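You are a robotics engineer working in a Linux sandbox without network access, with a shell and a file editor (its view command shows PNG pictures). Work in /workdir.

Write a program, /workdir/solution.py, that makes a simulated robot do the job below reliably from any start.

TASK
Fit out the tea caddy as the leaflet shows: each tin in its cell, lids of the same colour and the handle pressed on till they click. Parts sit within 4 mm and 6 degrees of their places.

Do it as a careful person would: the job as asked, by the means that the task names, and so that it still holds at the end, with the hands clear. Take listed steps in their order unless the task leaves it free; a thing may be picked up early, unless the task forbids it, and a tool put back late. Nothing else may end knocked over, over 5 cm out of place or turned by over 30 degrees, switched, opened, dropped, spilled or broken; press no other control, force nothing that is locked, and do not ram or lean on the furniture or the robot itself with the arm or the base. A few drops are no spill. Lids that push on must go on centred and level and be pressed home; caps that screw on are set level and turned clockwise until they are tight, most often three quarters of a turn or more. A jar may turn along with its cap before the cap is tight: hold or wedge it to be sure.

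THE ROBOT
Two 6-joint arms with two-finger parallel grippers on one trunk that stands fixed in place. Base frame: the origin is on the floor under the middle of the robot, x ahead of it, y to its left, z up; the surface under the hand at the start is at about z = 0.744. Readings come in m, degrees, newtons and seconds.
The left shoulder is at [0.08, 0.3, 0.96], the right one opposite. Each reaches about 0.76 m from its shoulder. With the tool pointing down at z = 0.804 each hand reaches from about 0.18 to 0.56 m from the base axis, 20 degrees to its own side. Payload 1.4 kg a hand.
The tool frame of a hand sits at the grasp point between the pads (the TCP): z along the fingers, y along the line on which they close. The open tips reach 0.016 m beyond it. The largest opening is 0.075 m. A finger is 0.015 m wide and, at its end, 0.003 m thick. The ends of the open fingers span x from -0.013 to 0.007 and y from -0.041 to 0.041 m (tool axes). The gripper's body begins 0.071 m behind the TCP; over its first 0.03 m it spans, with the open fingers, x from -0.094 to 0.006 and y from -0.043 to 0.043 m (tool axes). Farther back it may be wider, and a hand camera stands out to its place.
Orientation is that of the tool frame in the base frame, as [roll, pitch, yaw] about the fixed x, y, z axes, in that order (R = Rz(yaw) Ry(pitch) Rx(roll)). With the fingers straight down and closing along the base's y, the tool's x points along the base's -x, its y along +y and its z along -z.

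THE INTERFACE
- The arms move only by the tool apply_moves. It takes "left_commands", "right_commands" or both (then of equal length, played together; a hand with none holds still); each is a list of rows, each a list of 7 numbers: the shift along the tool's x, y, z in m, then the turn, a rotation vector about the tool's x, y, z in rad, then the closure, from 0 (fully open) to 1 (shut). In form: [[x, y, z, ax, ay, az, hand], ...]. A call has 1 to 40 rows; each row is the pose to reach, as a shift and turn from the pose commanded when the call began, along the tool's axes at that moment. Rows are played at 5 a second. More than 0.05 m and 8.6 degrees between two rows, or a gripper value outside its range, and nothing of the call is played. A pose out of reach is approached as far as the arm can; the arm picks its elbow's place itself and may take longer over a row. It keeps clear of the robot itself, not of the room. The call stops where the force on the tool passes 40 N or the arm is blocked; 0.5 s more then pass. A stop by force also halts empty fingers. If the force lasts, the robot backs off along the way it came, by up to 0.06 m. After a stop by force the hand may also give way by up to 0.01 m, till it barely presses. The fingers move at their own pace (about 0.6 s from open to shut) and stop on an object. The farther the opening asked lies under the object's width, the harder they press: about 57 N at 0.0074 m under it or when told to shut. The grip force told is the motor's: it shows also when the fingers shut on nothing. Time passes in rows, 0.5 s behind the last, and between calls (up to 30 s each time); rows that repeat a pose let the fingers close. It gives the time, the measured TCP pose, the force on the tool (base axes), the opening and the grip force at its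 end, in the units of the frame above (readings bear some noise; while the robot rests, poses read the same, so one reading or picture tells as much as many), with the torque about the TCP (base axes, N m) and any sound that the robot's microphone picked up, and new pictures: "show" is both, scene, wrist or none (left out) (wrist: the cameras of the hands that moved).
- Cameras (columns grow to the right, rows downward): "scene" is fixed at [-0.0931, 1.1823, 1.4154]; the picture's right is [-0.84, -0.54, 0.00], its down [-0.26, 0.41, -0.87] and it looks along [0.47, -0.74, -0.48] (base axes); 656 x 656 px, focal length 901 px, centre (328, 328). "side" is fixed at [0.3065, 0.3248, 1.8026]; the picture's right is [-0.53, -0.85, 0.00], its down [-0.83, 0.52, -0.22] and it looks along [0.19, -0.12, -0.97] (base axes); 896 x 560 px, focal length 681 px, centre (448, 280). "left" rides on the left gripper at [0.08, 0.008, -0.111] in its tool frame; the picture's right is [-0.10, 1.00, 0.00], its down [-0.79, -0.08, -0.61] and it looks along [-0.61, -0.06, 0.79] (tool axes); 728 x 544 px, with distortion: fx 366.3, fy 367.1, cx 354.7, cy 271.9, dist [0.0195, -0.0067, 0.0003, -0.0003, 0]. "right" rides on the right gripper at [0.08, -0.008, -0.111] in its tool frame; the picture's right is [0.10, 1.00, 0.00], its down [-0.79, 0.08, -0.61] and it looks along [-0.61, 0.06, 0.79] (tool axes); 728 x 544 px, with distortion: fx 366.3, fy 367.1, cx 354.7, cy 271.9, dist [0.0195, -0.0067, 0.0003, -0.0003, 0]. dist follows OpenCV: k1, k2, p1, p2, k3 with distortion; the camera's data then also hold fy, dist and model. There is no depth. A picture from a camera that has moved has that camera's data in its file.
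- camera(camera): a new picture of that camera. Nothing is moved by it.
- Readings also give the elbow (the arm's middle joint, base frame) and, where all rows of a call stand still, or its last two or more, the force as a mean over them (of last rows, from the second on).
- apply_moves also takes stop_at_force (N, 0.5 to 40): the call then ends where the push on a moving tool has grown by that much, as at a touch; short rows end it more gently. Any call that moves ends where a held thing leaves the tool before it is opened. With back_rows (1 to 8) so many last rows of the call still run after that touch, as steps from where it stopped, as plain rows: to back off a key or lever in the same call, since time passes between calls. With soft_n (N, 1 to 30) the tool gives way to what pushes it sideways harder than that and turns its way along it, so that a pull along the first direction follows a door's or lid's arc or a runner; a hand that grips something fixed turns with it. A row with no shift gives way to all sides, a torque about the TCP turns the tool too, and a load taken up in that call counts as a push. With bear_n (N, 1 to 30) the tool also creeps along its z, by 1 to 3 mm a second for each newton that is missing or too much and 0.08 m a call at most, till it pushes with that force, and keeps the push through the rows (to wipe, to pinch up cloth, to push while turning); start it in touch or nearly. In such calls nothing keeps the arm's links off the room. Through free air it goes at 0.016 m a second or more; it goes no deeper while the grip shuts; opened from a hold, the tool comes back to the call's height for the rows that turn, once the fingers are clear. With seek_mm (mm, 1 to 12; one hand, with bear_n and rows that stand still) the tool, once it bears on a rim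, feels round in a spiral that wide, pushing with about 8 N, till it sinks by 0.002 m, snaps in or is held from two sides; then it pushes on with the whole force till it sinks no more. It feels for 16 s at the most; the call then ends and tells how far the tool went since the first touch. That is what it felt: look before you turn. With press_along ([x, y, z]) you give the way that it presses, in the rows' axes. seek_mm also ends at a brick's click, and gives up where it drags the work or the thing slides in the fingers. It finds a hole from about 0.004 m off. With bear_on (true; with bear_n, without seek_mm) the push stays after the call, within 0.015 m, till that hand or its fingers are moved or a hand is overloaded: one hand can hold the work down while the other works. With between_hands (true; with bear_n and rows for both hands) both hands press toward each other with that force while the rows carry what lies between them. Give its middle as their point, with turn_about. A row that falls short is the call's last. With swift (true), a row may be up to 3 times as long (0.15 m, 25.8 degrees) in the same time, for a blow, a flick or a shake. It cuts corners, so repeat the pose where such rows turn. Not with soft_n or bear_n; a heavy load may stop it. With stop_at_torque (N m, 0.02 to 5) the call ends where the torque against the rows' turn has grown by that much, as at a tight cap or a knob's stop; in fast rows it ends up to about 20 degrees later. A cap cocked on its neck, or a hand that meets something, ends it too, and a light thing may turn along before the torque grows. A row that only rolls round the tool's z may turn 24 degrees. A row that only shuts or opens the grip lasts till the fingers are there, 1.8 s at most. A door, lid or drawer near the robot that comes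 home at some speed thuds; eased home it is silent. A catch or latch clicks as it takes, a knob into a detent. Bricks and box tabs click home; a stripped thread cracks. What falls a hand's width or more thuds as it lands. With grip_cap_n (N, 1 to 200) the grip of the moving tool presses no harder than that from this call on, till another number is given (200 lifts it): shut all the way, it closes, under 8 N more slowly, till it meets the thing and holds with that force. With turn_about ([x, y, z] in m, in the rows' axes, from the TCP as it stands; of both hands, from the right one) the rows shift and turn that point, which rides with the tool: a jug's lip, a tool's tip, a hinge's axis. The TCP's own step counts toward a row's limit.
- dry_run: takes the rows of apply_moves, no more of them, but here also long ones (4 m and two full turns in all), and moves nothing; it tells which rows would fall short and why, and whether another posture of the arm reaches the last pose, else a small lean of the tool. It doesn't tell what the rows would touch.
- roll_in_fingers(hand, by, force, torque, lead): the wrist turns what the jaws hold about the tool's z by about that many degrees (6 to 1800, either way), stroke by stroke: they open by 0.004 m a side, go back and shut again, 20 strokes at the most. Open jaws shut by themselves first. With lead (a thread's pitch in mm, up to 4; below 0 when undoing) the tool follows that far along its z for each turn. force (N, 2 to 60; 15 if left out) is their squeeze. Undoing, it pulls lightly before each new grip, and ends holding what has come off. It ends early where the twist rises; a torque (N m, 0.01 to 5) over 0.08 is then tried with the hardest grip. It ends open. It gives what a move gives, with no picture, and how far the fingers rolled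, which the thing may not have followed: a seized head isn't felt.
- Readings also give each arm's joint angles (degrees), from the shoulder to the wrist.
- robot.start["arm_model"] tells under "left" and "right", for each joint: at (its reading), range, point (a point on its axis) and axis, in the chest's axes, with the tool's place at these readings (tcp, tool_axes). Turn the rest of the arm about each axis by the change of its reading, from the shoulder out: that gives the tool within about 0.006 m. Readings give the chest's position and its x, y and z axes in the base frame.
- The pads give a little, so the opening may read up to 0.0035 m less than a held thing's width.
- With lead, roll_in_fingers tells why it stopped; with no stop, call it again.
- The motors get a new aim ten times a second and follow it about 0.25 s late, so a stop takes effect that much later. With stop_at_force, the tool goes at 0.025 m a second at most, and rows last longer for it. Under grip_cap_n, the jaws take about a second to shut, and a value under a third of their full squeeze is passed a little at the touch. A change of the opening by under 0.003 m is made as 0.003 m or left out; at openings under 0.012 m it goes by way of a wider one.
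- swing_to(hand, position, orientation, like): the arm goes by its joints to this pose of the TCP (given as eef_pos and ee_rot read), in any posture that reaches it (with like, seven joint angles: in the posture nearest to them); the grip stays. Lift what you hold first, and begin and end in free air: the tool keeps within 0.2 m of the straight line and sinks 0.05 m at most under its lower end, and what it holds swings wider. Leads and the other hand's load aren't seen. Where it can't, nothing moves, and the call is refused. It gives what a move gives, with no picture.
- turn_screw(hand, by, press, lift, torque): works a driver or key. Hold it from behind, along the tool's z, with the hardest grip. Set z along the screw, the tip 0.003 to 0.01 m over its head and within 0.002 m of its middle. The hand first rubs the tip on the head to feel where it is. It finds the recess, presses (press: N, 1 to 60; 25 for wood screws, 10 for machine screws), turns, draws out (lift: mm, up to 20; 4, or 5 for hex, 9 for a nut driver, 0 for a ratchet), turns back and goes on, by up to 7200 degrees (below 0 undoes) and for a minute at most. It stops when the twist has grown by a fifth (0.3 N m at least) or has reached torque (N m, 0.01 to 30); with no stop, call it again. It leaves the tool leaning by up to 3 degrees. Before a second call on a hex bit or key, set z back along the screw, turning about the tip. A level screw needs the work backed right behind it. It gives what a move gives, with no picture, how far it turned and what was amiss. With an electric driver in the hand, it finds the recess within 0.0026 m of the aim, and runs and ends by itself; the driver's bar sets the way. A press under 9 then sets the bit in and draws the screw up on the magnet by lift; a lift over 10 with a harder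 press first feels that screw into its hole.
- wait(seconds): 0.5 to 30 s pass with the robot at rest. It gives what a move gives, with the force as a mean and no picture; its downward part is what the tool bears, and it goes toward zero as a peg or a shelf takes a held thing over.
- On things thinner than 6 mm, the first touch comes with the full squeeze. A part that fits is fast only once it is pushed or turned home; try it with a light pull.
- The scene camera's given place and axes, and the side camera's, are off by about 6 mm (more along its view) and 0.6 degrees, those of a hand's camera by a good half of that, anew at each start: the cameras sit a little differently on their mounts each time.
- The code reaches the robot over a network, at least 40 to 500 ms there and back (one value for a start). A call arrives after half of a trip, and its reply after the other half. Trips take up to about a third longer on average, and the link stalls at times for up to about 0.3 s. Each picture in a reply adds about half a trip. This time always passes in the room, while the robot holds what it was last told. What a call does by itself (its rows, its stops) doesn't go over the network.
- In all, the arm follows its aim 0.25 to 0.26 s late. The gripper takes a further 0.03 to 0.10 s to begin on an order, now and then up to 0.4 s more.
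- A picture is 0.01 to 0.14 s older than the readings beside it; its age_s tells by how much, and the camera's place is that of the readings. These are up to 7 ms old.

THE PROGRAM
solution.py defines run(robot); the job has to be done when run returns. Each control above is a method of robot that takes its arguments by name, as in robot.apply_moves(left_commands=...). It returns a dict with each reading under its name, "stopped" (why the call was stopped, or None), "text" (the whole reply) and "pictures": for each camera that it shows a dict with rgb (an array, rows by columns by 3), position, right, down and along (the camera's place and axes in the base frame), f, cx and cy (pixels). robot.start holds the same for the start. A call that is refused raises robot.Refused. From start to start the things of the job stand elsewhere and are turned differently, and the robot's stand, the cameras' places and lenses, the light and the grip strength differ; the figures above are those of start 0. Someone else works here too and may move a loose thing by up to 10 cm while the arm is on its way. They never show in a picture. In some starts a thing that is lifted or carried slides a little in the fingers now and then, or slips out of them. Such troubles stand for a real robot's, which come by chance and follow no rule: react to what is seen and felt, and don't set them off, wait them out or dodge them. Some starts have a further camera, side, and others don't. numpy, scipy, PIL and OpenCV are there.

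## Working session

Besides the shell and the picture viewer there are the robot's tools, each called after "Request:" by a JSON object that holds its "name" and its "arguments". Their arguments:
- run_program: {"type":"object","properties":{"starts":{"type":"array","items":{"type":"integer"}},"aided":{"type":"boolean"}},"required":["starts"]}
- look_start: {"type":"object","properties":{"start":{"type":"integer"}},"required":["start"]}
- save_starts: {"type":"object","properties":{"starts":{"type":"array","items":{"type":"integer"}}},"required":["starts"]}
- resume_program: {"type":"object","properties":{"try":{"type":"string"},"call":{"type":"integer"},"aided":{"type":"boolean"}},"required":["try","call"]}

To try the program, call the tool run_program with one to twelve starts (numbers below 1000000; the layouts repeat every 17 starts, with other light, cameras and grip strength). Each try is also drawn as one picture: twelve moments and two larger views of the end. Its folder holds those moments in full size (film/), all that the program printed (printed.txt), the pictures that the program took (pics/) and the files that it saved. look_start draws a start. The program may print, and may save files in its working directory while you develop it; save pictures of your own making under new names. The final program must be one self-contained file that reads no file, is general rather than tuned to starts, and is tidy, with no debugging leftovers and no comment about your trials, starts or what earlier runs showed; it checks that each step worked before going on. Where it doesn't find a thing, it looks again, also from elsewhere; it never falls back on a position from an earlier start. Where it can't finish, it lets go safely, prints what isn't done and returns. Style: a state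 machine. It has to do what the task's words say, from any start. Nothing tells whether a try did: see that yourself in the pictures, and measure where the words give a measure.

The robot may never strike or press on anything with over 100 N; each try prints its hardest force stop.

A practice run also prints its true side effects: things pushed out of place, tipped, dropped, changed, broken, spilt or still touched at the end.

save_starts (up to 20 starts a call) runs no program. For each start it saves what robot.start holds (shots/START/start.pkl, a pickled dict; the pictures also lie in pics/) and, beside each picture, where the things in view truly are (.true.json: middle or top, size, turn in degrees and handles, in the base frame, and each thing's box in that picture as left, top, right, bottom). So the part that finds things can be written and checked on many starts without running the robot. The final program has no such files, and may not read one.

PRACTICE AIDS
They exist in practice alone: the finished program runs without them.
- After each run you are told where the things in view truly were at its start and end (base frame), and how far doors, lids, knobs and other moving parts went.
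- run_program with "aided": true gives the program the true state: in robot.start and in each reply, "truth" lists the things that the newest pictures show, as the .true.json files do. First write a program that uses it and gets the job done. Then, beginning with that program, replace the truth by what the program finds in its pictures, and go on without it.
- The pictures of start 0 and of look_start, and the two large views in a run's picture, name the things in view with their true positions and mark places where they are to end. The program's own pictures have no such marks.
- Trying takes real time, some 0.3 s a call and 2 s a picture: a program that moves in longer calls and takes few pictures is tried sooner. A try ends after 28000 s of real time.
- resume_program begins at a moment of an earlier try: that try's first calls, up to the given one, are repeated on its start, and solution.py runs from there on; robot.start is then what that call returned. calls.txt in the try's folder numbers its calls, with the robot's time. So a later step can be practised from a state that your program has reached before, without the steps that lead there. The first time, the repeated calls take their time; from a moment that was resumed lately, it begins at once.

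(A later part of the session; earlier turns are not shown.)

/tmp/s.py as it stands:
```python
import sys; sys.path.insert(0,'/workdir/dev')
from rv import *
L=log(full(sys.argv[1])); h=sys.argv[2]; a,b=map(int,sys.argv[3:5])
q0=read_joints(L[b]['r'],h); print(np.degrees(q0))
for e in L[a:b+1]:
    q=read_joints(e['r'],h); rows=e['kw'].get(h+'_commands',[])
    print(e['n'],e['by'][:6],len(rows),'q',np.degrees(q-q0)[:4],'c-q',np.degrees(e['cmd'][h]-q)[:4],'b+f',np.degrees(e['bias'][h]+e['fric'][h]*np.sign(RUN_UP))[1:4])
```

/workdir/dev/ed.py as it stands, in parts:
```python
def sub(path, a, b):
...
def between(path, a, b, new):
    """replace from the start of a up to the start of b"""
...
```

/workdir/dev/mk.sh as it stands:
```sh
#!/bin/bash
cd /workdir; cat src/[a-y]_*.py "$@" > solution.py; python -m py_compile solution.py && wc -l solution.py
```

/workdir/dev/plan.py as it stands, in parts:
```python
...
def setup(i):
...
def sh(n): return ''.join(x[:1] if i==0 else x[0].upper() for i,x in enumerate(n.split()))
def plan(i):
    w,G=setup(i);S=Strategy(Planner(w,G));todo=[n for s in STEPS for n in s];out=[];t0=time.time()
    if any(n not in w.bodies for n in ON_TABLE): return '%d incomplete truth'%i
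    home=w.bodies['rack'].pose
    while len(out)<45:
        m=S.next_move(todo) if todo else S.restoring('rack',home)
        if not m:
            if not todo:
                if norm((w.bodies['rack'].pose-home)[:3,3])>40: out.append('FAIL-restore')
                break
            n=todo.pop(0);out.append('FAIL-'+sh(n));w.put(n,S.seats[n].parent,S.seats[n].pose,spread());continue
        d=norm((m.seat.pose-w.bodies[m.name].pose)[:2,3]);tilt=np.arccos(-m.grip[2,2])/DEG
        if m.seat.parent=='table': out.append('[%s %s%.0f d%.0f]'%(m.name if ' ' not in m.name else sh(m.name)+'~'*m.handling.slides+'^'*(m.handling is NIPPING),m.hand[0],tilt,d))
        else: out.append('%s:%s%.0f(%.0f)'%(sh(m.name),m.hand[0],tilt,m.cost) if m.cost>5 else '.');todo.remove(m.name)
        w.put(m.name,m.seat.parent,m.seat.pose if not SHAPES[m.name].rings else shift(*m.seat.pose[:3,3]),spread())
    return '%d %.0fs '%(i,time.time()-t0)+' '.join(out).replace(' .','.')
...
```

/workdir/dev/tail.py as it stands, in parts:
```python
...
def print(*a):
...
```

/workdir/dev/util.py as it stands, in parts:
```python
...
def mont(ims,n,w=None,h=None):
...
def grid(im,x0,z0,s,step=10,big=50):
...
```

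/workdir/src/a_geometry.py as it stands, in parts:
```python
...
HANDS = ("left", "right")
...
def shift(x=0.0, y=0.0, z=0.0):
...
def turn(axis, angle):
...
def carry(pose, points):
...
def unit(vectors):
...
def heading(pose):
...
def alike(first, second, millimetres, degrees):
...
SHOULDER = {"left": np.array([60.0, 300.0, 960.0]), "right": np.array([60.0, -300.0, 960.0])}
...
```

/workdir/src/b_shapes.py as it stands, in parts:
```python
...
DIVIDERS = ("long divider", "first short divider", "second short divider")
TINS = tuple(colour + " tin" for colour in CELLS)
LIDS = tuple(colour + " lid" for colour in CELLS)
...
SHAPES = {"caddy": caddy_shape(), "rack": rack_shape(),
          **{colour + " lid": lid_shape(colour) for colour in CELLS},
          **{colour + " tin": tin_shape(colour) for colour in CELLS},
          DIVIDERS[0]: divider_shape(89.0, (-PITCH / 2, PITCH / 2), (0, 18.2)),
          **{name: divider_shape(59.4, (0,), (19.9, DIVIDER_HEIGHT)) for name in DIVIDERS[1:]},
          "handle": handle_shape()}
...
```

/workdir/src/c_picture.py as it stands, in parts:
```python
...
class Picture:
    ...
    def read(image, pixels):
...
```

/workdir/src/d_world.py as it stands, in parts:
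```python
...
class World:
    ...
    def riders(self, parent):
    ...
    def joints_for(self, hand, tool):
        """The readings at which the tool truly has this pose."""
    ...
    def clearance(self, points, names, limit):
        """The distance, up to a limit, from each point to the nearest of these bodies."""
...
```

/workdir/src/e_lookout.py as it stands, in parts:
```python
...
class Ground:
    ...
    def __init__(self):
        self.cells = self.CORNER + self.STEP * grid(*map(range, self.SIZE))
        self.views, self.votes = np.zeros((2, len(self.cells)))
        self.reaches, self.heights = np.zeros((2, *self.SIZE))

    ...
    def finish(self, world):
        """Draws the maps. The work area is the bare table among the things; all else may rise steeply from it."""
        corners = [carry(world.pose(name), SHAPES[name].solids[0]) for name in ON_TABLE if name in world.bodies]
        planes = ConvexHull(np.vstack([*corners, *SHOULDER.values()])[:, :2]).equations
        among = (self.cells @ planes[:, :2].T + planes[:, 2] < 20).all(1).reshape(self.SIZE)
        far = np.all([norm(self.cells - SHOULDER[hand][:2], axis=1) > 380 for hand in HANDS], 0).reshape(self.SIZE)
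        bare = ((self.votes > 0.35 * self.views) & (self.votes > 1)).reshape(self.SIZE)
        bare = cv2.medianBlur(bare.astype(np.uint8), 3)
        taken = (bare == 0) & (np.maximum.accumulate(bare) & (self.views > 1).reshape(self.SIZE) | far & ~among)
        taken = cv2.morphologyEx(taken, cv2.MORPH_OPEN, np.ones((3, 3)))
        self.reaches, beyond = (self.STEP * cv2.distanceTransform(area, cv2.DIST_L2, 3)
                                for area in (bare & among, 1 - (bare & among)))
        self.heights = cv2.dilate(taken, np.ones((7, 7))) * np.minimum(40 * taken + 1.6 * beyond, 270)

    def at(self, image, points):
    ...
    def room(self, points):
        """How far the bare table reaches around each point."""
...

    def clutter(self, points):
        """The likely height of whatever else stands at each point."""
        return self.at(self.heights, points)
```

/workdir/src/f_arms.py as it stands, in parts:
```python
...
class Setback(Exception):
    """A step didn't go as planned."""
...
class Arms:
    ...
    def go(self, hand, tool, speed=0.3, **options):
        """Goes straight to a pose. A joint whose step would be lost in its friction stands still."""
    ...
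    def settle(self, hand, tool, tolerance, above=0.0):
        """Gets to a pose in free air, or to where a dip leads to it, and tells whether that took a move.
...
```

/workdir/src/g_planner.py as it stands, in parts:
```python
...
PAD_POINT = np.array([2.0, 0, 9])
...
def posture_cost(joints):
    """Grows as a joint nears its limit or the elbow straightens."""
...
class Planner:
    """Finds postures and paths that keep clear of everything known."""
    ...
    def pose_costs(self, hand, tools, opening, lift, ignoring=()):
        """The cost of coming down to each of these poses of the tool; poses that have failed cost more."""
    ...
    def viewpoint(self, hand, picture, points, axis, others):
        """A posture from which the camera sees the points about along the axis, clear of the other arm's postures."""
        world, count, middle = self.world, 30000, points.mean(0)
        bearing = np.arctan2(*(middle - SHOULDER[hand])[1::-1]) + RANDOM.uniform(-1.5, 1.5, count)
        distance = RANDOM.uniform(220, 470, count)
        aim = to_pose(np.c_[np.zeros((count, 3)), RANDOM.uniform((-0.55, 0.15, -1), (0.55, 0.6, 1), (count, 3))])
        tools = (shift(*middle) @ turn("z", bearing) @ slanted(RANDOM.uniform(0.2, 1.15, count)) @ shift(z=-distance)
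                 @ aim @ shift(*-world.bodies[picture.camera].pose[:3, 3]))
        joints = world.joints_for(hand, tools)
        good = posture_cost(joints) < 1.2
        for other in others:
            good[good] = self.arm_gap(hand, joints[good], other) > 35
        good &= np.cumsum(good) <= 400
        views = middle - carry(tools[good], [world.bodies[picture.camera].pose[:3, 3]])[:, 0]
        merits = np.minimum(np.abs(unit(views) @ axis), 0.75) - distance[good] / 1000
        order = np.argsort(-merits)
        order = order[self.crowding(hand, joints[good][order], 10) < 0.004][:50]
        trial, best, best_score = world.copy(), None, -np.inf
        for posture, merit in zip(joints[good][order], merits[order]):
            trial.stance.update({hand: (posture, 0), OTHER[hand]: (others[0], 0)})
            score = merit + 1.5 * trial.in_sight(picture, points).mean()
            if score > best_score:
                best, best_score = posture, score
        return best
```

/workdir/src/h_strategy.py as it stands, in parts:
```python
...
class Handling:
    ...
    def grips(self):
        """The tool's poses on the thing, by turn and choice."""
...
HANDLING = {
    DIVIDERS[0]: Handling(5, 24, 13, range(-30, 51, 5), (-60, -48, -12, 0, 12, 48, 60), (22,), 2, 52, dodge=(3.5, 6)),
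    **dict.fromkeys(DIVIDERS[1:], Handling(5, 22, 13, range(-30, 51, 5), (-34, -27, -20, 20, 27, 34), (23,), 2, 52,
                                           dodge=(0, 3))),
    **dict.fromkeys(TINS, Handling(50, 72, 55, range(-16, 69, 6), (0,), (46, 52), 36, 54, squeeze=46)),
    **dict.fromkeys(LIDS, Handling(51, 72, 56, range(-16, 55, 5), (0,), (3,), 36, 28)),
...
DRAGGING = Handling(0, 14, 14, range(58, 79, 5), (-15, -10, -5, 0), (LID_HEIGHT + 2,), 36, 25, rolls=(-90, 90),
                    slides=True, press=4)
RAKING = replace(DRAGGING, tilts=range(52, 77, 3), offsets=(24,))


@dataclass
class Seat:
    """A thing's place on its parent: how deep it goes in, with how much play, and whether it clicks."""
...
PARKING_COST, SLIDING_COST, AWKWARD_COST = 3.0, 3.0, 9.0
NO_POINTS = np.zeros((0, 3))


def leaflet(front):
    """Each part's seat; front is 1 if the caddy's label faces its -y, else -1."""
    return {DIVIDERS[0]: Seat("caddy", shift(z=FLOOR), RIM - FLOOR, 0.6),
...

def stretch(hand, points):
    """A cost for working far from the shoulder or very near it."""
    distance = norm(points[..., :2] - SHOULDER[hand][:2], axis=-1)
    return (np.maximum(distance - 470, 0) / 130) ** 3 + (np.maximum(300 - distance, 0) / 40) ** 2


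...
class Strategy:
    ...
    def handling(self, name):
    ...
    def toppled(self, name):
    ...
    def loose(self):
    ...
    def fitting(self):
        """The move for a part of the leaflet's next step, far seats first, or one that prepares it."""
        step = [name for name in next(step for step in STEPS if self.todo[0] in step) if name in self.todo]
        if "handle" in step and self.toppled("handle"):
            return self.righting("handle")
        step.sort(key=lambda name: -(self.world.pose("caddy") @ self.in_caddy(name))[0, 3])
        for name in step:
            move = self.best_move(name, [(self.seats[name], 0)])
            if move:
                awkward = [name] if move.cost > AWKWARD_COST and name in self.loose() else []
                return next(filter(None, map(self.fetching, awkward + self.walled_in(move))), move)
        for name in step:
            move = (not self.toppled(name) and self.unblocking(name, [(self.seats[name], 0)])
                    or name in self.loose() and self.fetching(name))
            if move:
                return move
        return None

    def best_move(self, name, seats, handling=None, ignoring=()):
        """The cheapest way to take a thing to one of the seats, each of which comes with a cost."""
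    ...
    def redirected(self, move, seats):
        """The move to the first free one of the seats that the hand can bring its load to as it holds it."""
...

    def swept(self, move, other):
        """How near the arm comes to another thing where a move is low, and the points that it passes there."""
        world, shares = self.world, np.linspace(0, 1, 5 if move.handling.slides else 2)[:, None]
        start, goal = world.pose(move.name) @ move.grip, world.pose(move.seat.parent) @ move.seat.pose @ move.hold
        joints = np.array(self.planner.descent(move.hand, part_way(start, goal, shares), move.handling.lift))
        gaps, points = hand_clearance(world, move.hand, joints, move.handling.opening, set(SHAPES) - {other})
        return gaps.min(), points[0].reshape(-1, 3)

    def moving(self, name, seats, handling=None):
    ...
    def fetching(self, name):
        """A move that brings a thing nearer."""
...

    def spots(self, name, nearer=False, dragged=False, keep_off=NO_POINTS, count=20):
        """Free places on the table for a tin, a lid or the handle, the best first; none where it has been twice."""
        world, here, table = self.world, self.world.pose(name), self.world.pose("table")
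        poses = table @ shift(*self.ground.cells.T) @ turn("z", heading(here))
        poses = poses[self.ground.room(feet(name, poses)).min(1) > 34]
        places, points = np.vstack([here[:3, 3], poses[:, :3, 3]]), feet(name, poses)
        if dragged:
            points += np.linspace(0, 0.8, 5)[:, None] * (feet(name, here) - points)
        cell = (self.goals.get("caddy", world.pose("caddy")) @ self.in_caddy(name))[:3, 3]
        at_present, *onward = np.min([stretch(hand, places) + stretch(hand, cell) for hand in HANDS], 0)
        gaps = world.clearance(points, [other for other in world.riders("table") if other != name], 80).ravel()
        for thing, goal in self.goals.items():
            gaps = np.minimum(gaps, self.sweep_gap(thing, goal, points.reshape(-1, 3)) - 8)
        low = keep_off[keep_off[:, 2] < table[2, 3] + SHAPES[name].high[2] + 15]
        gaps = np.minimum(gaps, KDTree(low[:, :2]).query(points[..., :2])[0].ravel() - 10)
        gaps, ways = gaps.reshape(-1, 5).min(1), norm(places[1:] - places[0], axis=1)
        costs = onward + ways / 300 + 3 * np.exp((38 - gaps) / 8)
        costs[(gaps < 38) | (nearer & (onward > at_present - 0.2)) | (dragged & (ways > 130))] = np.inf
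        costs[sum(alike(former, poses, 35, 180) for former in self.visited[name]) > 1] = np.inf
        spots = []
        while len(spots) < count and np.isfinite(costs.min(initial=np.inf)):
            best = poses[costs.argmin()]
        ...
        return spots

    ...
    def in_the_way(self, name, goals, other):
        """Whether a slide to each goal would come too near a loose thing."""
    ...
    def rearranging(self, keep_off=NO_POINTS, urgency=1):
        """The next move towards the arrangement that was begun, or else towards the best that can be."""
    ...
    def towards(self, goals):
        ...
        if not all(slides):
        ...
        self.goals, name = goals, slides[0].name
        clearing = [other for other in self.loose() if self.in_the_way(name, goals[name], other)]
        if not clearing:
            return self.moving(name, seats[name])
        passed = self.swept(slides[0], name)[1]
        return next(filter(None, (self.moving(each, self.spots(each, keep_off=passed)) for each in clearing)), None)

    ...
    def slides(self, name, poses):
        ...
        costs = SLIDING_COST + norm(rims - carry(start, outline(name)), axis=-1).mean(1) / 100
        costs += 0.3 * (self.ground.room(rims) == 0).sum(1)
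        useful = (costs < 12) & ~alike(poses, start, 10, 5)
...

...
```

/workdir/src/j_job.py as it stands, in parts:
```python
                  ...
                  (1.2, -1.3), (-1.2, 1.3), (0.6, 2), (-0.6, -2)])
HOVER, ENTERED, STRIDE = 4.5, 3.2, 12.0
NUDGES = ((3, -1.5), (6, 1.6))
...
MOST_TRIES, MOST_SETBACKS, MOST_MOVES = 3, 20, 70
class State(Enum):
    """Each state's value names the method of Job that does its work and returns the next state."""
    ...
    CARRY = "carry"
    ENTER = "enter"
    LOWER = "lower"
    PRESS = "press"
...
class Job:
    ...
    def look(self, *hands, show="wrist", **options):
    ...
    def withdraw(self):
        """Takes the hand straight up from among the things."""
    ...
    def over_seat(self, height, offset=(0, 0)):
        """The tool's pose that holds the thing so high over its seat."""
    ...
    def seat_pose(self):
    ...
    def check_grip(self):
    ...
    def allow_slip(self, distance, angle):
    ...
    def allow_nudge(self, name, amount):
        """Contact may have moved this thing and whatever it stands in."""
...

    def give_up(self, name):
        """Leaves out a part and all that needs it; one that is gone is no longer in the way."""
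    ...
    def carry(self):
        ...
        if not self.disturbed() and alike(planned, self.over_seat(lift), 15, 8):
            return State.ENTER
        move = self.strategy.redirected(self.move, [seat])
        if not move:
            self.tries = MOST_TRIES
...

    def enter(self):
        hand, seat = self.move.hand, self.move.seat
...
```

View /workdir/v/a.png

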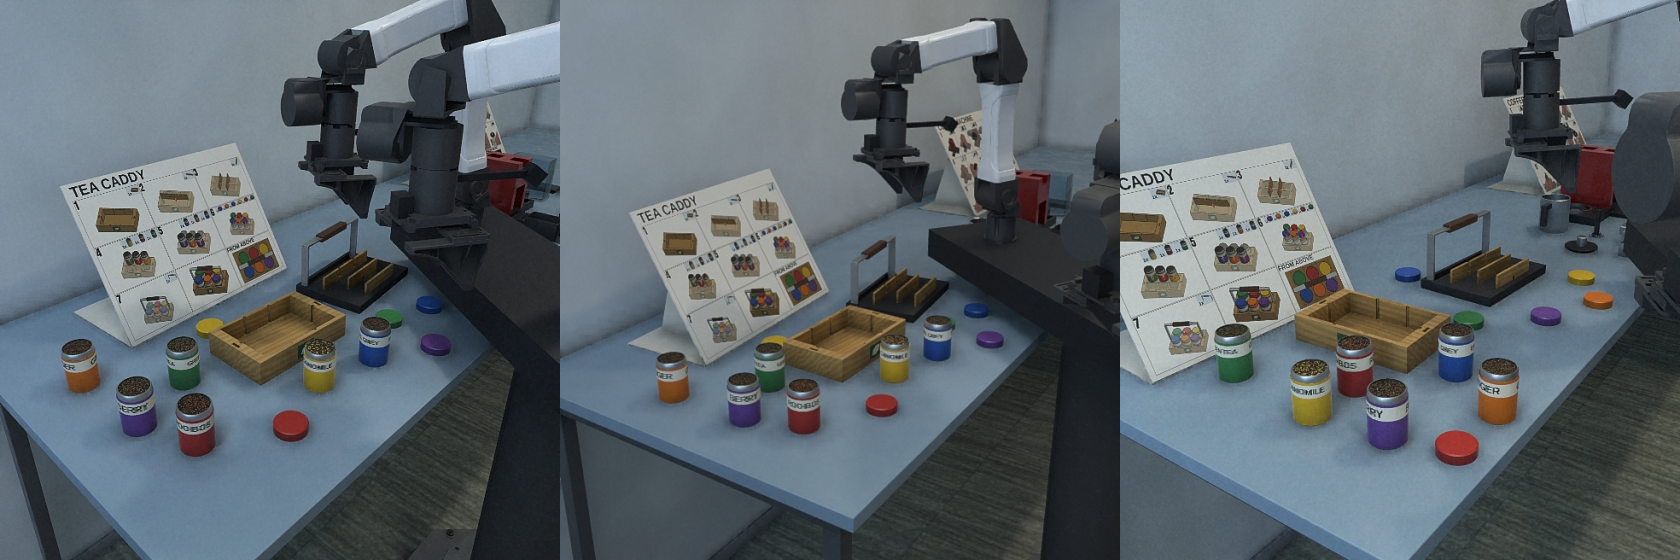

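```bash
cd /workdir; sed -n '/^class Lookout/,/^class Ground/p' src/e_lookout.py; cd dev; python - <<'E'
import cv2,os,numpy as np
from util import mont
ims=[cv2.imread('/workdir/shots/%d/pics/000_side.png'%i) for i in (49,202)]
cv2.imwrite('/workdir/v/a.png',mont([i[:330,200:760] for i in ims],2,560,330))
E
```

```text
class Lookout:
    """Keeps the world in step with the pictures, and finds the things that are new or have moved."""

    def __init__(self, world):
        self.world = world
        self.sightings = dict.fromkeys(SHAPES, 0)
        self.label_votes = 0.0
        world.put("table", None, shift(z=TABLE_HEIGHT), TABLE_DOUBT)

    def study(self, picture, wanted=()):
        """Takes in a picture and returns the things seen in it, but for those in the hands."""
        world = self.world
        self.calibrate(picture)
        seen, doubted = self.confirm(picture, [name for name in SHAPES if name in world.bodies
                                               and world.bodies[name].parent not in HANDS])
        if len(doubted) > max(2, len(seen)) and picture.hand:
            world.loosen(picture.hand + " offset", np.diag((0.4 * OFFSET_DOUBT) ** 2))
        more, doubted = self.confirm(picture, doubted)
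        seen += more
        if "rack" in seen and sum((part in doubted) - (part in seen) for part in world.riders("rack")) > 0:
            self.check_rack(picture)
        for name in SHAPES:
            if picture.hand and doubted.get(name, 1) < 0.45:
                self.sightings[name] = 0
            loose = world.bodies[name].parent == "table" if name in world.bodies else name in ON_TABLE
            if loose and name not in seen and (name in doubted or name in wanted or not self.sightings[name]):
                seen += [name] * self.search(picture, name, name in wanted)
        if "caddy" in seen:
            self.read_label(picture)
        return seen

    def calibrate(self, picture):
        world, hand = self.world, picture.hand
        if picture.camera not in world.bodies:
            if hand:
                mount = inv(forward(hand, world.stance[hand][0])) @ picture.told_pose
                world.put(picture.camera, hand, mount, MOUNT_DOUBT)
            else:
                world.put(picture.camera, None, picture.told_pose, FIXED_CAMERA_DOUBT)
        if hand:
            match = world.match(picture, hand + " gripper")
            if match.score > 0.65 and match.surprise < 30:
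                world.absorb(picture, hand + " gripper", match)

    def paint(self, picture, name, match, trust):
        """The share of the paint in sight that has its colour; with little in sight, the trust counts."""
        facing, coloured, _ = painted(picture, SHAPES[name], match.pose)
        spots = carry(self.world.pose(picture.camera) @ match.pose, SHAPES[name].spots)
        facing &= self.world.in_sight(picture, spots, name) & (SHAPES[name].distance(SHAPES[name].spots) < 1)
        return ((facing & coloured).sum() + 4 * trust) / (facing.sum() + 4)

    def confirm(self, picture, names):
        """The things seen where expected, and the scores of those that fit badly although in plain view.

        A plate that is seen edge-on tells little of its pose, and a tin that is seen end-on nothing of its lean.
        """
        world, seen, doubted = self.world, [], {}
        for name in names:
            body, match, moved = world.bodies[name], world.match(picture, name), False
            held, edge_on = body.parent in HANDS, name in RACKED and body.parent == picture.hand
            end_on = held and name in TINS and norm(world.relation(name, picture.camera)[0][:2, 3]) < 40
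            mishap = SLIP * (not edge_on) if held else level(body.pose, NUDGE) * (body.parent == "table")
            in_view = match.share > 0.4 or match.extent > 60
            if mishap.any() and in_view and (match.score < 0.55 or match.surprise > 25):
                wider = world.match(picture, name, mishap)
                gain = wider.score - match.score - 0.005 * (wider.surprise - match.surprise)
                if gain > 0.1 and wider.score > (0.55 if held else 0.65):
                    match, moved = wider, True
            sure = held or name == "handle" and match.score > 0.58
            plausible = match.score and match.surprise < 30 and (sure or self.paint(picture, name, match, 1) > 0.35)
            enough = 0.45 if (held or lean(body.pose) > 1) and match.share > 0.6 else 0.58
            if plausible and match.score > enough and (match.share > 0.25 or match.extent > 35):
                if moved:
                    world.loosen(name, mishap)
                    for hand in {picture.hand, body.parent} & set(HANDS):
                        world.loosen(hand + " play", np.diag((3 * PLAY_DOUBT) ** 2))
                world.absorb(picture, name, match, 4 * SLIP * edge_on + END_ON * end_on)
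                self.sightings[name] += 1
                seen.append(name)
            elif match.share > 0.6:
                doubted[name] = match.score * plausible
        return seen, doubted

    def candidates(self, picture, name, rest):
        """Free places on the table at which the picture has the colours of the thing, if it rests so."""
        shape, camera = SHAPES[name], self.world.relation("table", picture.camera)[0]
        colour, spots = next(iter(shape.paint.items()))
        pixels = grid(*(range(0, size, 3) for size in picture.size))
        pixels = pixels[picture.has_colour(colour, pixels)]
        if len(pixels) < 8:
            return []
        rays = rotate(camera, picture.rays(RANDOM.permutation(pixels)[:400]))
        rays = rays[rays[:, 2] < -0.1]
        places = camera[:3, 3] + rays * (carry(rest, spots)[:, 2].mean() - camera[2, 3]) / rays[:, 2:]
        others = [other for other in self.world.riders("table")
                  if other != name and self.sightings[other] > 1 and (name, other) != ("handle", "rack")]
        on_table = carry(self.world.pose("table"), places * (1, 1, 0) + (0, 0, 3))
        places = places[self.world.clearance(on_table, others, 9) > 5]
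        turning = 0 if shape.rings and not lean(rest) else 1 / shape.radius
        places[:, 2] = RANDOM.uniform(-np.pi, np.pi, len(places)) * shape.radius
        for width in shape.radius * np.array([0.3, 0.15, 0.08, 0.04, 0]):
            if not len(places):
                return []
            poses = shift(*places[:, :2].T) @ turn("z", places[:, 2] * turning) @ rest
            facing, coloured, around = painted(picture, shape, inv(camera) @ poses, rest[2, :3])
            scores, kept = (facing & coloured).sum(1) / (facing.sum(1) + 2) - 0.7 * around.mean(1), []
            while len(kept) < 4 and scores.max() > (0.15 if width else 0.4):
                kept.append(scores.argmax())
                scores[norm((places - places[kept[-1]]) * (1, 1, turning > 0), axis=1) < shape.radius] = 0
            places = np.repeat(places[kept], 50, 0)
            places += width * RANDOM.normal(size=places.shape) * (np.arange(len(places)) % 50 > 0)[:, None]
        return list(poses[kept])

    def try_pose(self, picture, name, pose):
        """How well a thing and what it bears fit the picture near a pose, that pose made good, and the match."""
        trial = self.world.copy()
        self.place(trial, name, pose, spread(5, 5, yaw=10 if lean(pose) > 0.1 else 4 * (not SHAPES[name].rings)))
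        match = trial.match(picture, name)
        if not match.score or match.share < 0.55 and match.extent < 90 or self.paint(picture, name, match, 0) < 0.55:
            return 0, pose, match
        trial.absorb(picture, name, match)
        if not -8 < carry(trial.bodies[name].pose, np.vstack(SHAPES[name].solids))[:, 2].min() < RACK_TOP + 8:
            return 0, pose, match
        riders = [trial.match(picture, part) for part in trial.riders(name) if match.score > 0.6]
        score = np.mean([match.score, *(rider.score + 0.08 for rider in riders if rider.share > 0.4)])
        return min(score, match.score), trial.bodies[name].pose, match

    def search(self, picture, name, fallen):
        poses = self.candidates(picture, name, np.eye(4))
        if name == "caddy" and name in self.world.bodies:
            poses = [pose @ turn("z", np.pi * (pose[:3, 0] @ self.world.pose(name)[:3, 0] < 0)) for pose in poses]
        if name == "rack":
            poses += [pose @ RACK_TURNED for pose in poses]
        for rest in LYING.get(name, []) * fallen:
            poses += [pose @ inv(rest) @ turn("z", yaw * DEG) @ rest for pose in self.candidates(picture, name, rest)
                      for yaw in range(0, 360, 90 if name in TINS else 180)]
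        for keep in (2, 1):
            fits = sorted((self.try_pose(picture, name, pose) for pose in poses), key=lambda fit: -fit[0])
            poses = [pose for score, pose, _ in fits[:keep] if score > 0.4]
        if not poses or fits[0][0] < (0.58 if name == "handle" else 0.52 if lean(poses[0]) > 0.1 else 0.66):
            return False
        has_heading = lean(poses[0]) > 0.1 or not SHAPES[name].rings
        self.place(self.world, name, poses[0], spread(60, 60, yaw=30 * has_heading))
        self.world.absorb(picture, name, fits[0][2])
        self.sightings[name] = 1
        return True

    @staticmethod
    def place(world, name, pose, covariance):
        world.put(name, "table", pose, level(pose, covariance) + TUMBLE * (name == "handle"), SHAPES[name])
        for part, slot in RACKED.items():
            if name == "rack" and part not in world.bodies:
                world.put(part, name, shift(0, slot, RACK_FLOOR), SLOT_PLAY, SHAPES[part])

    def check_rack(self, picture):
        """The rack's plate looks the same either way round; what stands in it tells which way it is."""
        pose = self.world.bodies["rack"].pose
        present, turned = (self.try_pose(picture, "rack", each) for each in (pose, pose @ RACK_TURNED))
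        if turned[0] > max(present[0] + 0.08, 0.66):
            self.place(self.world, "rack", pose @ RACK_TURNED, NUDGE)
            self.world.absorb(picture, "rack", turned[2])

    def read_label(self, picture):
        """Votes on whether the leaf label is on the wall that is taken for the caddy's front."""
        for side in SIDES:
            spots = LABEL * (1, side, 1)
            if self.world.in_sight(picture, carry(self.world.pose("caddy"), spots)).all():
                pixels = picture.project(carry(self.world.relation(picture.camera, "caddy")[0], spots))
                if np.linalg.svd(pixels - pixels.mean(0))[1][1] > 10:
                    self.label_votes += side * (0.6 - picture.has_colour("wood", pixels).mean())


class Ground:
```

View /workdir/v/a.png

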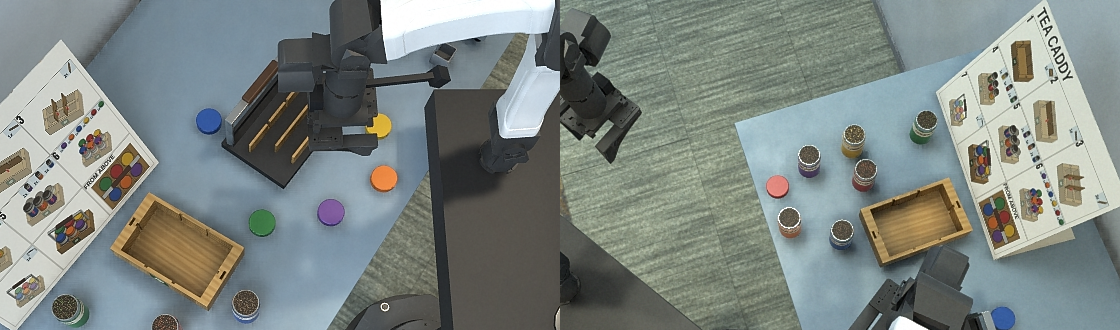

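```bash
cd /workdir/dev; export OMP_NUM_THREADS=1; diff -rq ../src ../src_043; python - <<'E'
from ed import *
sub(E,'''        self.reaches, self.heights = np.zeros((2, *self.SIZE))''','''        self.reaches, self.risks, self.heights = np.zeros((3, *self.SIZE))''')
sub(E,'''        self.heights = cv2.dilate(''','''        self.risks = np.where(bare, 0.2 * ~among, 1)
        self.heights = cv2.dilate(''')
sub(E,'''    def clutter(self, points):''','''    def risk(self, points):
        """How likely it is that there is no bare table at each point."""
        return self.at(self.risks, points)

    def clutter(self, points):''')
sub(H,'''        costs += 0.3 * (self.ground.room(rims) == 0).sum(1)''','''        costs += 0.3 * self.ground.risk(rims).sum(1)''')
sub(H,'''RAKING = replace(DRAGGING, tilts=range(52, 77, 3), offsets=(24,))
''','''RAKING = replace(DRAGGING, tilts=range(52, 77, 3), offsets=(24,))
TOWING = replace(HANDLING["handle"], tilts=range(20, 71, 5), offsets=(-30, -60, -75), dodge=(0, 0), lift=80)
''')
sub(H,'''NO_POINTS = np.zeros((0, 3))
''','''NO_POINTS = np.zeros((0, 3))
EASY_REACH, FULL_REACH = 690.0, 740.0
LEG_GAP = 12.0
ASTRIDE = shift(LEG_GAP - 71.5, 0, 9)
''')
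sub(H,'''def stretch(hand, points):
    """A cost for working far from the shoulder or very near it."""
    distance = norm(points[..., :2] - SHOULDER[hand][:2], axis=-1)
''','''def span(hand, points):
    return norm(points[..., :2] - SHOULDER[hand][:2], axis=-1)


def stretch(hand, points):
    """A cost for working far from the shoulder or very near it."""
    distance = span(hand, points)
''')
sub(H,'''                    or name in self.loose() and self.fetching(name))
''','''                    or name in self.loose() and self.fetching(name) or name in TINS and self.towing(name))
''')
between(H,'''        for other in others:
            points = self.swept(move, other)[1]''','''    def swept(self''','''        return next(filter(None, (self.clearing(other, self.swept(move, other)[1]) for other in others)), None)

    def clearing(self, name, points):
        """A move that takes a thing away from the points."""
        if name in (*TINS, *LIDS, "handle"):
            return self.best_move(name, self.spots(name, keep_off=points))
        return self.rearranging(points)

''')
sub(H,'''        clearing = [other for other in self.loose() if self.in_the_way(name, goals[name], other)]
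        if not clearing:''','''        blocking = [other for other in self.loose() if self.in_the_way(name, goals[name], other)]
        if not blocking:''')
sub(H,'''for each in clearing)), None)''','''for each in blocking)), None)''')
sub(H,'''    def spots(self, name,''','''    def towing(self, name):
        """A move that sets the handle astride a tin beyond all reach, or one that clears the lane for its pull."""
        world, pose = self.world, self.world.pose(name)
        hand = min(HANDS, key=lambda hand: span(hand, pose[:3, 3]))
        distance, bearing = span(hand, pose[:3, 3]), np.arctan2(*(pose[:3, 3] - SHOULDER[hand])[1::-1])
        if distance < FULL_REACH or self.toppled(name) or len(self.visited["handle"]) > 3:
            return None
        astride = shift(*pose[:3, 3]) @ turn("z", bearing) @ ASTRIDE
        lane = carry(astride, grid(np.arange(EASY_REACH - distance - 135, 60, 10), (-25, 0, 25), [0]))
        seats = [(Seat(name, inv(pose) @ astride), 0)]
        if not self.best_move("handle", seats, TOWING, ["caddy", *TINS, *LIDS]):
            return None
        for other in world.riders("table"):
            if other not in (name, "handle") and world.clearance(lane, [other], 20).min() < 8:
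                return self.clearing(other, lane)
        return self.moving("handle", seats, TOWING)

    def spots(self, name,''')
E
grep -n "\bspan\b" ../src/*.py | grep -v h_strategy | cut -c1-140
cp ../runs/043_start165/map.pkl ../maps/165.pkl; cp ../runs/029_start100/map.pkl ../maps/100.pkl
python - <<'E'
s=open('plan.py').read()
s=s.replace("        if m.seat.parent=='table': out","""        if m.handling is TOWING:
            t=m.seat.parent;p=w.pose(t)[:3,3];u=unit((p-SHOULDER[m.hand])*(1,1,0));out.append('[TOW %s %s%.0f x%.0f (%.1f)]'%(sh(t),m.hand[0],tilt,(m.hold@shift(*PAD_POINT))[0,3],m.cost))
            w.bodies[t].pose=shift(*u*(EASY_REACH-5-span(m.hand,p)))@w.bodies[t].pose;continue
        if m.seat.parent=='table': out""")
open('plan.py','w').write(s)
E
python plan.py 100 165 18 49 202 236 52 35
```

```text
../src/b_shapes.py:75:    """Corners of a box; a single number stands for a span to both sides of zero."""
../src/b_shapes.py:76:    return grid(*[(-span, span) if np.isscalar(span) else span for span in (x, y, z)])
../src/b_shapes.py:121:    """A board with notches at the given places; the web is the span of height that they leave."""
../src/b_shapes.py:124:    lower, upper = ([(x, span[k]) for *ends, span in zip(stops, stops[1:], spans) for x in ends] for k in (0, 1))
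../src/b_shapes.py:128:    return Shape([box(ends, 2.5, span) for *ends, span in zip(stops, stops[1:], spans)],
../src/d_world.py:68:        span = self.spans[name]
../src/d_world.py:69:        self.covariance[span] = self.covariance[:, span] = 0
../src/d_world.py:70:        self.covariance[span, span] = covariance
../src/d_world.py:94:            span = self.spans[hand + " play"]
../src/d_world.py:100:            self.covariance[span] *= kept[:, None]
../src/d_world.py:101:            self.covariance[:, span] *= kept
100 20s [bT r14 d234] [caddy r20 d197]..... [gL r19 d127] [caddy r20 d89] [TOW gT r65 x-30 (4.3)].... bL:r14(5)......
165 20s [gL l24 d361] [yL l1 d128] [caddy l30 d171] [bL r34 d241] [oL r44 d212] [rack r45 d210]........ FAIL-bT....... [rack r45 d200]
18 21s [gL r1 d106] [caddy l40 d80]..... FAIL-gT........ [bL~ r52 d107] bL:l16(7).
49 36s [bT r14 d210] [caddy r20 d224]..... [caddy r20 d20] [TOW gT r65 x-30 (4.3)].... bL:r14(5)......
202 38s [bT r10 d210] [caddy r20 d224]..... [caddy r20 d20] [TOW gT r65 x-30 (4.2)].... bL:r14(5)......
236 37s [bT r14 d210] [caddy r20 d224]..... [caddy r20 d20] [TOW gT r65 x-30 (4.3)].... bL:r14(5)......
52 35s [bT r2 d225] [gL r1 d182] [rL l24 d135] [caddy r30 d224].... FAIL-gT FAIL-yT.. FAIL-oT.......
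35 32s [bT l2 d127] [gL l6 d226] [rL l24 d164] [yL l1 d244] [caddy r50 d221].... FAIL-gT FAIL-yT. pT:r68(6) FAIL-oT.......
```

```bash
cd /workdir/dev; export OMP_NUM_THREADS=1; sed -i 's/\bspan(/from_shoulder(/g' ../src/h_strategy.py plan.py; cat > t.py <<'E'
from plan import *
w,G=setup(18);P=Planner(w,G);h=replace(TOWING,tilts=range(20,86,5))
z=w.pose('table')[2,3]
R=np.zeros(h.grips.shape[1])
for d in range(700,950,3):
    c=P.pose_costs('left',shift(*SHOULDER['left'][:2],z)@turn('z',0.1)@shift(d)@ASTRIDE@h.grips[:1],30,80,set(SHAPES))[0]
    j=w.joints_for('left',shift(*SHOULDER['left'][:2],z)@shift(d)@ASTRIDE@h.grips[0])
    R[posture_cost(j)<3]=d
print(list(h.tilts));print(R.reshape(-1,3).T)
for i in (18,49,165):
    w,G=setup(i);P=Planner(w,G)
    if i==165: w.bodies['rack'].pose=w.bodies['rack'].pose@shift(y=-210)
    for hand in HANDS:
        print(i,hand,[round(from_shoulder(hand,w.pose(t)[:3,3])) for t in TINS]);print(P.pose_costs(hand,w.pose('handle')@h.takes,40,80,set(DIVIDERS)|{'caddy',*TINS,*LIDS}).min(0).reshape(-1,3).T.round(1))
E
python t.py
```

```text
[20, 25, 30, 35, 40, 45, 50, 55, 60, 65, 70, 75, 80, 85]
[[  0.   0.   0. 715. 736. 757. 778. 796. 811. 826. 838. 850. 856. 862.]
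 [  0. 700. 721. 745. 766. 787. 808. 826. 841. 856. 868. 880. 886. 892.]
 [  0. 715. 736. 760. 781. 802. 823. 841. 856. 871. 883. 895. 901. 907.]]
18 left [868, 511, 664, 428, 721, 725]
[[inf inf inf inf inf inf inf inf inf inf inf inf inf inf]
 [inf inf inf inf inf inf inf inf inf inf inf inf inf inf]
 [inf inf inf inf inf inf inf inf inf inf inf inf inf inf]]
18 right [910, 793, 720, 457, 853, 581]
[[0.1 0.1 0.1 0.1 0.1 0.2 0.2 0.3 0.9 inf inf inf inf inf]
 [0.1 0.1 0.1 0.1 0.1 0.2 0.4 1.7 inf inf inf inf inf inf]
 [0.1 0.1 0.1 0.1 0.2 0.3 1.1 5.1 inf inf inf inf inf inf]]
49 left [831, 658, 676, 565, 465, 566]
[[inf inf inf inf inf inf inf inf inf inf inf inf inf inf]
 [inf inf inf inf inf inf inf inf inf inf inf inf inf inf]
 [inf inf inf inf inf inf inf inf inf inf inf inf inf inf]]
49 right [801, 653, 730, 510, 532, 674]
[[0.1 0.1 0.1 0.1 0.1 0.1 0.1 0.2 0.2 0.4 2.3 inf inf inf]
 [0.1 0.1 0.1 0.1 0.1 0.2 0.4 0.8 2.3 inf inf inf inf inf]
 [0.2 0.2 0.2 0.2 0.3 0.5 1.  2.5 inf inf inf inf inf inf]]
165 left [489, 577, 510, 771, 409, 683]
[[inf inf inf inf inf inf inf inf inf inf inf inf inf inf]
 [inf inf inf inf inf inf inf inf inf inf inf inf 0.8 5.5]
 [inf inf inf inf inf inf inf inf inf inf inf 0.4 0.2 5.3]]
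165 right [780, 812, 730, 849, 683, 869]
[[inf inf inf inf inf inf inf inf 3.7 1.1 0.5 1.9 inf inf]
 [inf inf inf inf inf inf inf inf inf inf inf inf inf inf]
 [inf inf inf inf inf inf inf inf inf inf inf inf inf inf]]
```

```bash
cd /workdir/dev; export OMP_NUM_THREADS=1; python - <<'E'
from ed import *
between(H,'''    def towing(self''','''    def spots(self, name,''','''    def towing(self, name):
        """A move that sets the handle astride a tin beyond all reach, or one that clears the lane for its pull."""
        world, pose = self.world, self.world.pose(name)
        distances = {hand: from_shoulder(hand, pose[:3, 3]) for hand in HANDS}
        if min(distances.values()) < FULL_REACH or self.toppled(name) or len(self.visited["handle"]) > 3:
            return None
        bearings = [np.arctan2(*(pose[:3, 3] - SHOULDER[hand])[1::-1]) for hand in HANDS]
        seats = [(Seat(name, turn("z", bearing - heading(pose)) @ ASTRIDE), 0) for bearing in bearings]
        move = self.best_move("handle", seats, TOWING, ["caddy", *TINS, *LIDS])
        if not move:
            return None
        lane = grid(np.arange(EASY_REACH - distances[move.hand] - 135, 60, 10), (-25, 0, 25), [0])
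        lane = carry(pose @ move.seat.pose, lane)
        for other in world.riders("table"):
            if other not in (name, "handle") and world.clearance(lane, [other], 20).min() < 8:
                return self.clearing(other, lane)
        return self.moving("handle", [(move.seat, 0)], TOWING)

''')
sub(J,'''    ENTER = "enter"
''','''    TOW = "tow"
    ENTER = "enter"
''')
sub(J,'''15, 8):
            return State.ENTER
''','''15, 8):
            return State.TOW if name == "handle" and seat.parent in TINS else State.ENTER
''')
sub(J,'''    def enter(self):''','''    def tow(self):
        """Lowers the handle's far leg behind a tin and pulls it nearer stroke by stroke; then the handle goes back."""
        hand, tin, lift = self.move.hand, self.move.seat.parent, self.move.handling.lift
        self.clear_height = self.over_seat(lift)[2, 3]
        self.arms.settle(hand, self.over_seat(lift), 3)
        self.look(*self.watching)
        while (distance := from_shoulder(hand, self.world.pose(tin)[:3, 3])) > EASY_REACH + STROKE / 2:
            self.arms.go(hand, self.over_seat(0), 0.2)
            self.arms.settle(hand, self.over_seat(0), 3)
            self.arms.go(hand, self.over_seat(0, (-LEG_GAP - STROKE, 0)), 0.12)
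            seat, body = self.move.seat.pose, self.world.bodies[tin]
            body.pose = body.pose @ seat @ shift(-STROKE) @ inv(seat)
            self.allow_nudge(tin, STROKE / 3)
            self.check_grip()
            self.allow_slip(1, 2.5)
            expected = self.seat_pose()
            if (tin not in self.look(*self.watching) or not alike(expected, self.seat_pose(), STROKE, 8)
                    or from_shoulder(hand, self.world.pose(tin)[:3, 3]) > distance - 5):
                raise Setback(f"the {tin} doesn't come along")
        self.withdraw()
        self.move, self.tries = self.strategy.redirected(self.move, [self.origin]) or self.move, 0
        return State.CARRY

    def enter(self):''')
sub(J,"HOVER, ENTERED, STRIDE = 4.5, 3.2, 12.0","HOVER, ENTERED, STRIDE, STROKE = 4.5, 3.2, 12.0, 28.0")
E
python --version; sed -n '/def put/,/def take_stance/p;/def absorb/,$p' ../src/d_world.py | head -120; grep -n "def alike" -A8 ../src/a_geometry.py; cat tail.py | head -90
```

```text
Python 3.13.15
    def put(self, name, parent, pose, covariance, shape=None):
        known = self.bodies.get(name)
        self.bodies[name] = Body(parent, pose, shape or (known and known.shape))
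        self.forget(name, covariance)

    def attach(self, name, parent):
        """Lets a body ride with another one from now on."""
        pose, slopes = self.relation(parent, name)
        change = np.eye(len(self.covariance))
        change[self.spans[name]] = slopes
        self.covariance = change @ self.covariance @ change.T
        self.bodies[name].parent, self.bodies[name].pose = parent, pose

    def riders(self, parent):
        return [name for name, body in self.bodies.items() if body.parent == parent and name in SHAPES]

    def take_stance(self, stance):
    def absorb(self, picture, name, match, blur=0):
        """Takes in a match, but not what it tells of motions within the blur."""
        total = np.zeros(len(self.covariance))
        for _ in range(3):
            pose, slopes = self.relation(picture.camera, name)
            motion = to_vector(inv(pose) @ match.pose)
            shared = self.covariance @ slopes.T
            gain = shared @ inv(np.eye(6) + match.information @ (slopes @ shared + MODEL_ERROR + blur))
            change = gain @ (match.information @ (motion + slopes @ total) + match.pull) - total
            total += change
            for key, value in self.values.items():
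                value += change[self.spans[key]]
            for key, body in self.bodies.items():
                body.pose = body.pose @ to_pose(change[self.spans[key]])
            if norm(motion[:3]) < 2:
                break
        self.covariance -= gain @ match.information @ shared.T
        self.covariance = (self.covariance + self.covariance.T) / 2


def likely_motions(picture, pose, covariance, edges):
    """A coarse-to-fine search for the motions that bring a body's edges onto the picture's."""
    edges = edges[::1 + len(edges) // 130]
    root, prior = np.linalg.cholesky(covariance), inv(covariance)
    pixels = picture.project(carry(pose @ to_pose(np.vstack([np.zeros(6), root.T])), edges[:, :3]))
    blur = np.sqrt(np.median(((pixels[1:] - pixels[0]) ** 2).sum((0, 2))))
    best, width = np.zeros((1, 6)), 1.3
    if blur < 1.5:
        return best
    top = int(np.clip(np.log2(blur / 1.5), 0, 3))
    for level in (top, *range(top, -1, -1)):
        motions = np.vstack([best, np.resize(best, (300, 6)) + width * RANDOM.normal(size=(300, 6)) @ root.T])
        pixels, normals, _ = picture.trace(pose @ to_pose(motions), edges)
        scores = picture.support(pixels, normals, level).mean(1) - 0.002 * (motions @ prior * motions).sum(1)
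        kept = []
        while len(kept) < 8 and np.isfinite(scores.max()):
            kept.append(scores.argmax())
            scores[np.abs(pixels[:, ::8] - pixels[kept[-1], ::8]).mean((1, 2)) < 0.7 * 2 ** level] = -np.inf
        best, width = motions[kept], min(0.6, 1.5 * 2 ** level / blur)
    return np.vstack([best[:2], np.zeros(6)])
102:def alike(first, second, millimetres, degrees):
103-    changes = norm((first - second)[..., :3, :], axis=-2)
104-    return (changes[..., 3] < millimetres) & (changes[..., :3].max(-1) < degrees * DEG)
105-
106-
107-def grid(*axes):
108-    return np.stack(np.meshgrid(*axes, indexing="ij"), -1).reshape(-1, len(axes)).astype(float)
109-
110-


# ================================================================ dev only
import pickle as _pk, time as _tm, traceback as _tb, sys as _sys, builtins as _bi
np.set_printoptions(precision=1, suppress=True, linewidth=200)
_LOG = []; _N = [0]; _TXT = []; _J = []; _T = [0]
def say(*a):
    _TXT.append('[%d %.0f] ' % (_N[0], _T[0]) + ' '.join(('%.2f' % x) if isinstance(x, float) else str(x) for x in a))
def print(*a):
    say('PRINT', *a)
    if 'Not done' in a[0] or 'fitted out' in a[0]: _bi.print(a[0][:60], '| moves', _J[0].moves, 'setbacks', _J[0].setbacks)
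class _Spy:
    def __init__(s, r): s._r = r; s.start = r.start; s.Refused = r.Refused; s._rec('start', {}, r.start)
    def _rec(s, f, kw, rep):
        rep = dict(rep); rep['pictures'] = {c: {k: v for k, v in d.items() if k != 'rgb'} for c, d in (rep.get('pictures') or {}).items()}
        _T[0] = rep.get('time_s', _T[0])
        _LOG.append(dict(n=_N[0], f=f, kw=kw, r=rep, by=_sys._getframe(4).f_code.co_name if f != 'start' else ''))
    def __getattr__(s, f):
        def call(*a, **kw):
            _snap()
            if _N[0] > 1500: raise RuntimeError('too many calls')
            _N[0] += 1; rep = getattr(s._r, f)(*a, **kw); s._rec(f, kw, rep)
            snd = [l for l in rep['text'].split('\n') if l and ('out of reach' in l or not l.startswith(('time_s', 'left', 'right', 'chest', 'truth', 'stops so'))) and 'png' not in l and 'icture' not in l]
            if rep.get('stopped') or snd: say('REPLY', rep.get('stopped'), str(snd)[:300])
            if _N[0] % 10 == 0: _dump(_N[0] % 200 == 0)
            return rep
        return call
def _state(w):
    return dict(bodies={n: (b.parent, b.pose) for n, b in w.bodies.items()}, spans=dict(w.spans), values=deepcopy(w.values), cov=w.covariance.astype(np.float64), stance=dict(w.stance), slack=deepcopy(w.slack))
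def _snap():
    if _J:
        j = _J[0]; w = j.world
        _LOG[-1].update(cmd=dict(j.arms.command), poses={n: w.pose(n) for n in [*w.bodies, *HANDS]}, parents={n: b.parent for n, b in w.bodies.items()}, bias=deepcopy(j.arms.bias), fric=deepcopy(j.arms.extra_friction))
def _dump(full=True):
    if full: _pk.dump(_LOG, open('log.pkl', 'wb'))
    open('log.txt', 'w').write('\n'.join(_TXT) + '\n')
def _wrap(cls, name, before=None, after=None):
    f = getattr(cls, name)
    def g(s, *a, **k):
        if before: before(s, *a, **k)
        r = f(s, *a, **k)
        if after: after(s, r, *a, **k)
        return r
    setattr(cls, name, g)
def _short(n): return ''.join(x[:2] if i == 0 else x[0].upper() for i, x in enumerate(n.split()))
def _mis(j):
    m = j.move
    if not m or m.name not in j.world.bodies: return ''
    r = inv(j.seat_pose()) @ j.world.pose(m.name)
    return '%s lean %s' % (j.misfit()[:1 if SHAPES[m.name].rings else 2].ravel(), r[:2, 2] / DEG) if norm(r[:3, 3]) < 70 else ''
def _chosen(j, r):
    m = j.move
    if r is State.REACH:
        g = j.seat_pose() @ m.handling.grips[0, 0]
        say('== MOVE', m.name, m.hand, '->', m.seat.parent, 'cost %.1f tilt %.0f' % (m.cost, np.arccos(-m.grip[2, 2]) / DEG), 'from', j.world.pose(m.name)[:2, 3].round(), 'to', j.seat_pose()[:2, 3].round())
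def _pre(j, pics, *a, **k): _LOG[-1]['world'] = _state(j.world)
_wrap(Job, 'choose', after=_chosen)
_wrap(Job, 'study', _pre, lambda j, r, p, *a, **k: say('  look', ''.join(x.camera[0] for x in p), ' '.join(_short(n) for n in SHAPES if n in r and (not j.move or n in (j.move.name, j.move.seat.parent, 'caddy', 'rack'))), len(r), _mis(j)))
_wrap(Job, 'survey', after=lambda j, r: _pk.dump((j.ground.views, j.ground.votes), open('map.pkl', 'wb')))
for _s in State:
    if _s.value not in ('choose', 'done'): _wrap(Job, _s.value, lambda j, s=_s: say(s.name))
def _err(A, hand, tool):
    _LOG[-1]['goal'] = tool; return A.slopes(hand) @ (A.world.joints_for(hand, tool) - A.joints(hand))
_S = [0]
_wrap(Arms, 'go', after=lambda A, r, hand, tool, *a, **k: say('  go', _err(A, hand, tool), _mis(_J[0])))
_wrap(Arms, 'settle', lambda *a, **k: _S.__setitem__(0, _N[0]), lambda A, r, hand, tool, *a, **k: say('  settle', _N[0] - _S[0], a[0], _err(A, hand, tool)))
_wrap(Arms, 'dip', after=lambda A, r, hand, d: say('  dip', _mis(_J[0])))
_wrap(Arms, 'push', after=lambda A, r, hand, p, *F, **k: say('  push', np.array(F[-1]), 'felt', A.reply[hand + '_contact_force'], _mis(_J[0])))
_wrap(Arms, 'work_fingers', after=lambda A, r, hand, o: say('  fingers', o, A.opening(hand), A.reply.get(hand + '_grasp_force')))
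def main(job): job.run()
def run(robot):
    job = Job(_Spy(robot)); _J.append(job)
    try: main(job)
    except Exception: say(_tb.format_exc()); _bi.print(_tb.format_exc()[-300:])
    finally: _snap(); _dump()
```

```bash
cd /workdir/dev; export OMP_NUM_THREADS=1; python - <<'E'
from ed import *
between(J,'''        move = self.strategy.redirected(self.move, [seat])
        if not move:''','''    def tow(self):''','''        return self.head_for(seat)

''')
sub(J,'''        self.move, self.tries = self.strategy.redirected(self.move, [self.origin]) or self.move, 0
        return State.CARRY
''','''        return self.head_for(self.origin)
''')
sub(J,'''    def give_up(self, name):''','''    def head_for(self, seat):
        move = self.strategy.redirected(self.move, [seat])
        if not move:
            self.tries = MOST_TRIES
            raise Setback(f"the hand can't bring the {self.move.name} to its seat")
        self.move = move
        return State.CARRY

    def give_up(self, name):''')
E
cd ..; dev/mk.sh dev/tail.py && python dev/fake.py 33 2>&1 | tail -3; python dev/plan.py 165 49
```

```text
2503 solution.py
The caddy is fitted out. | moves 17 setbacks 0
[277 589] == MOVE yellow lid right -> yellow tin cost 7.7 tilt 44 from [ 665. -110.] to [500.  67.]
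[353 751] PRINT The caddy is fitted out.
165 25s [gL l24 d361] [yL l1 d128] [caddy l30 d171] [bL r34 d241] [oL r44 d212] [rack r45 d210]........ FAIL-bT....... [rack r45 d200]
49 38s [bT r14 d210] [caddy r20 d224]..... [caddy r20 d20] [TOW gT r65 x-30 (4.3)].... bL:r14(5)......
```

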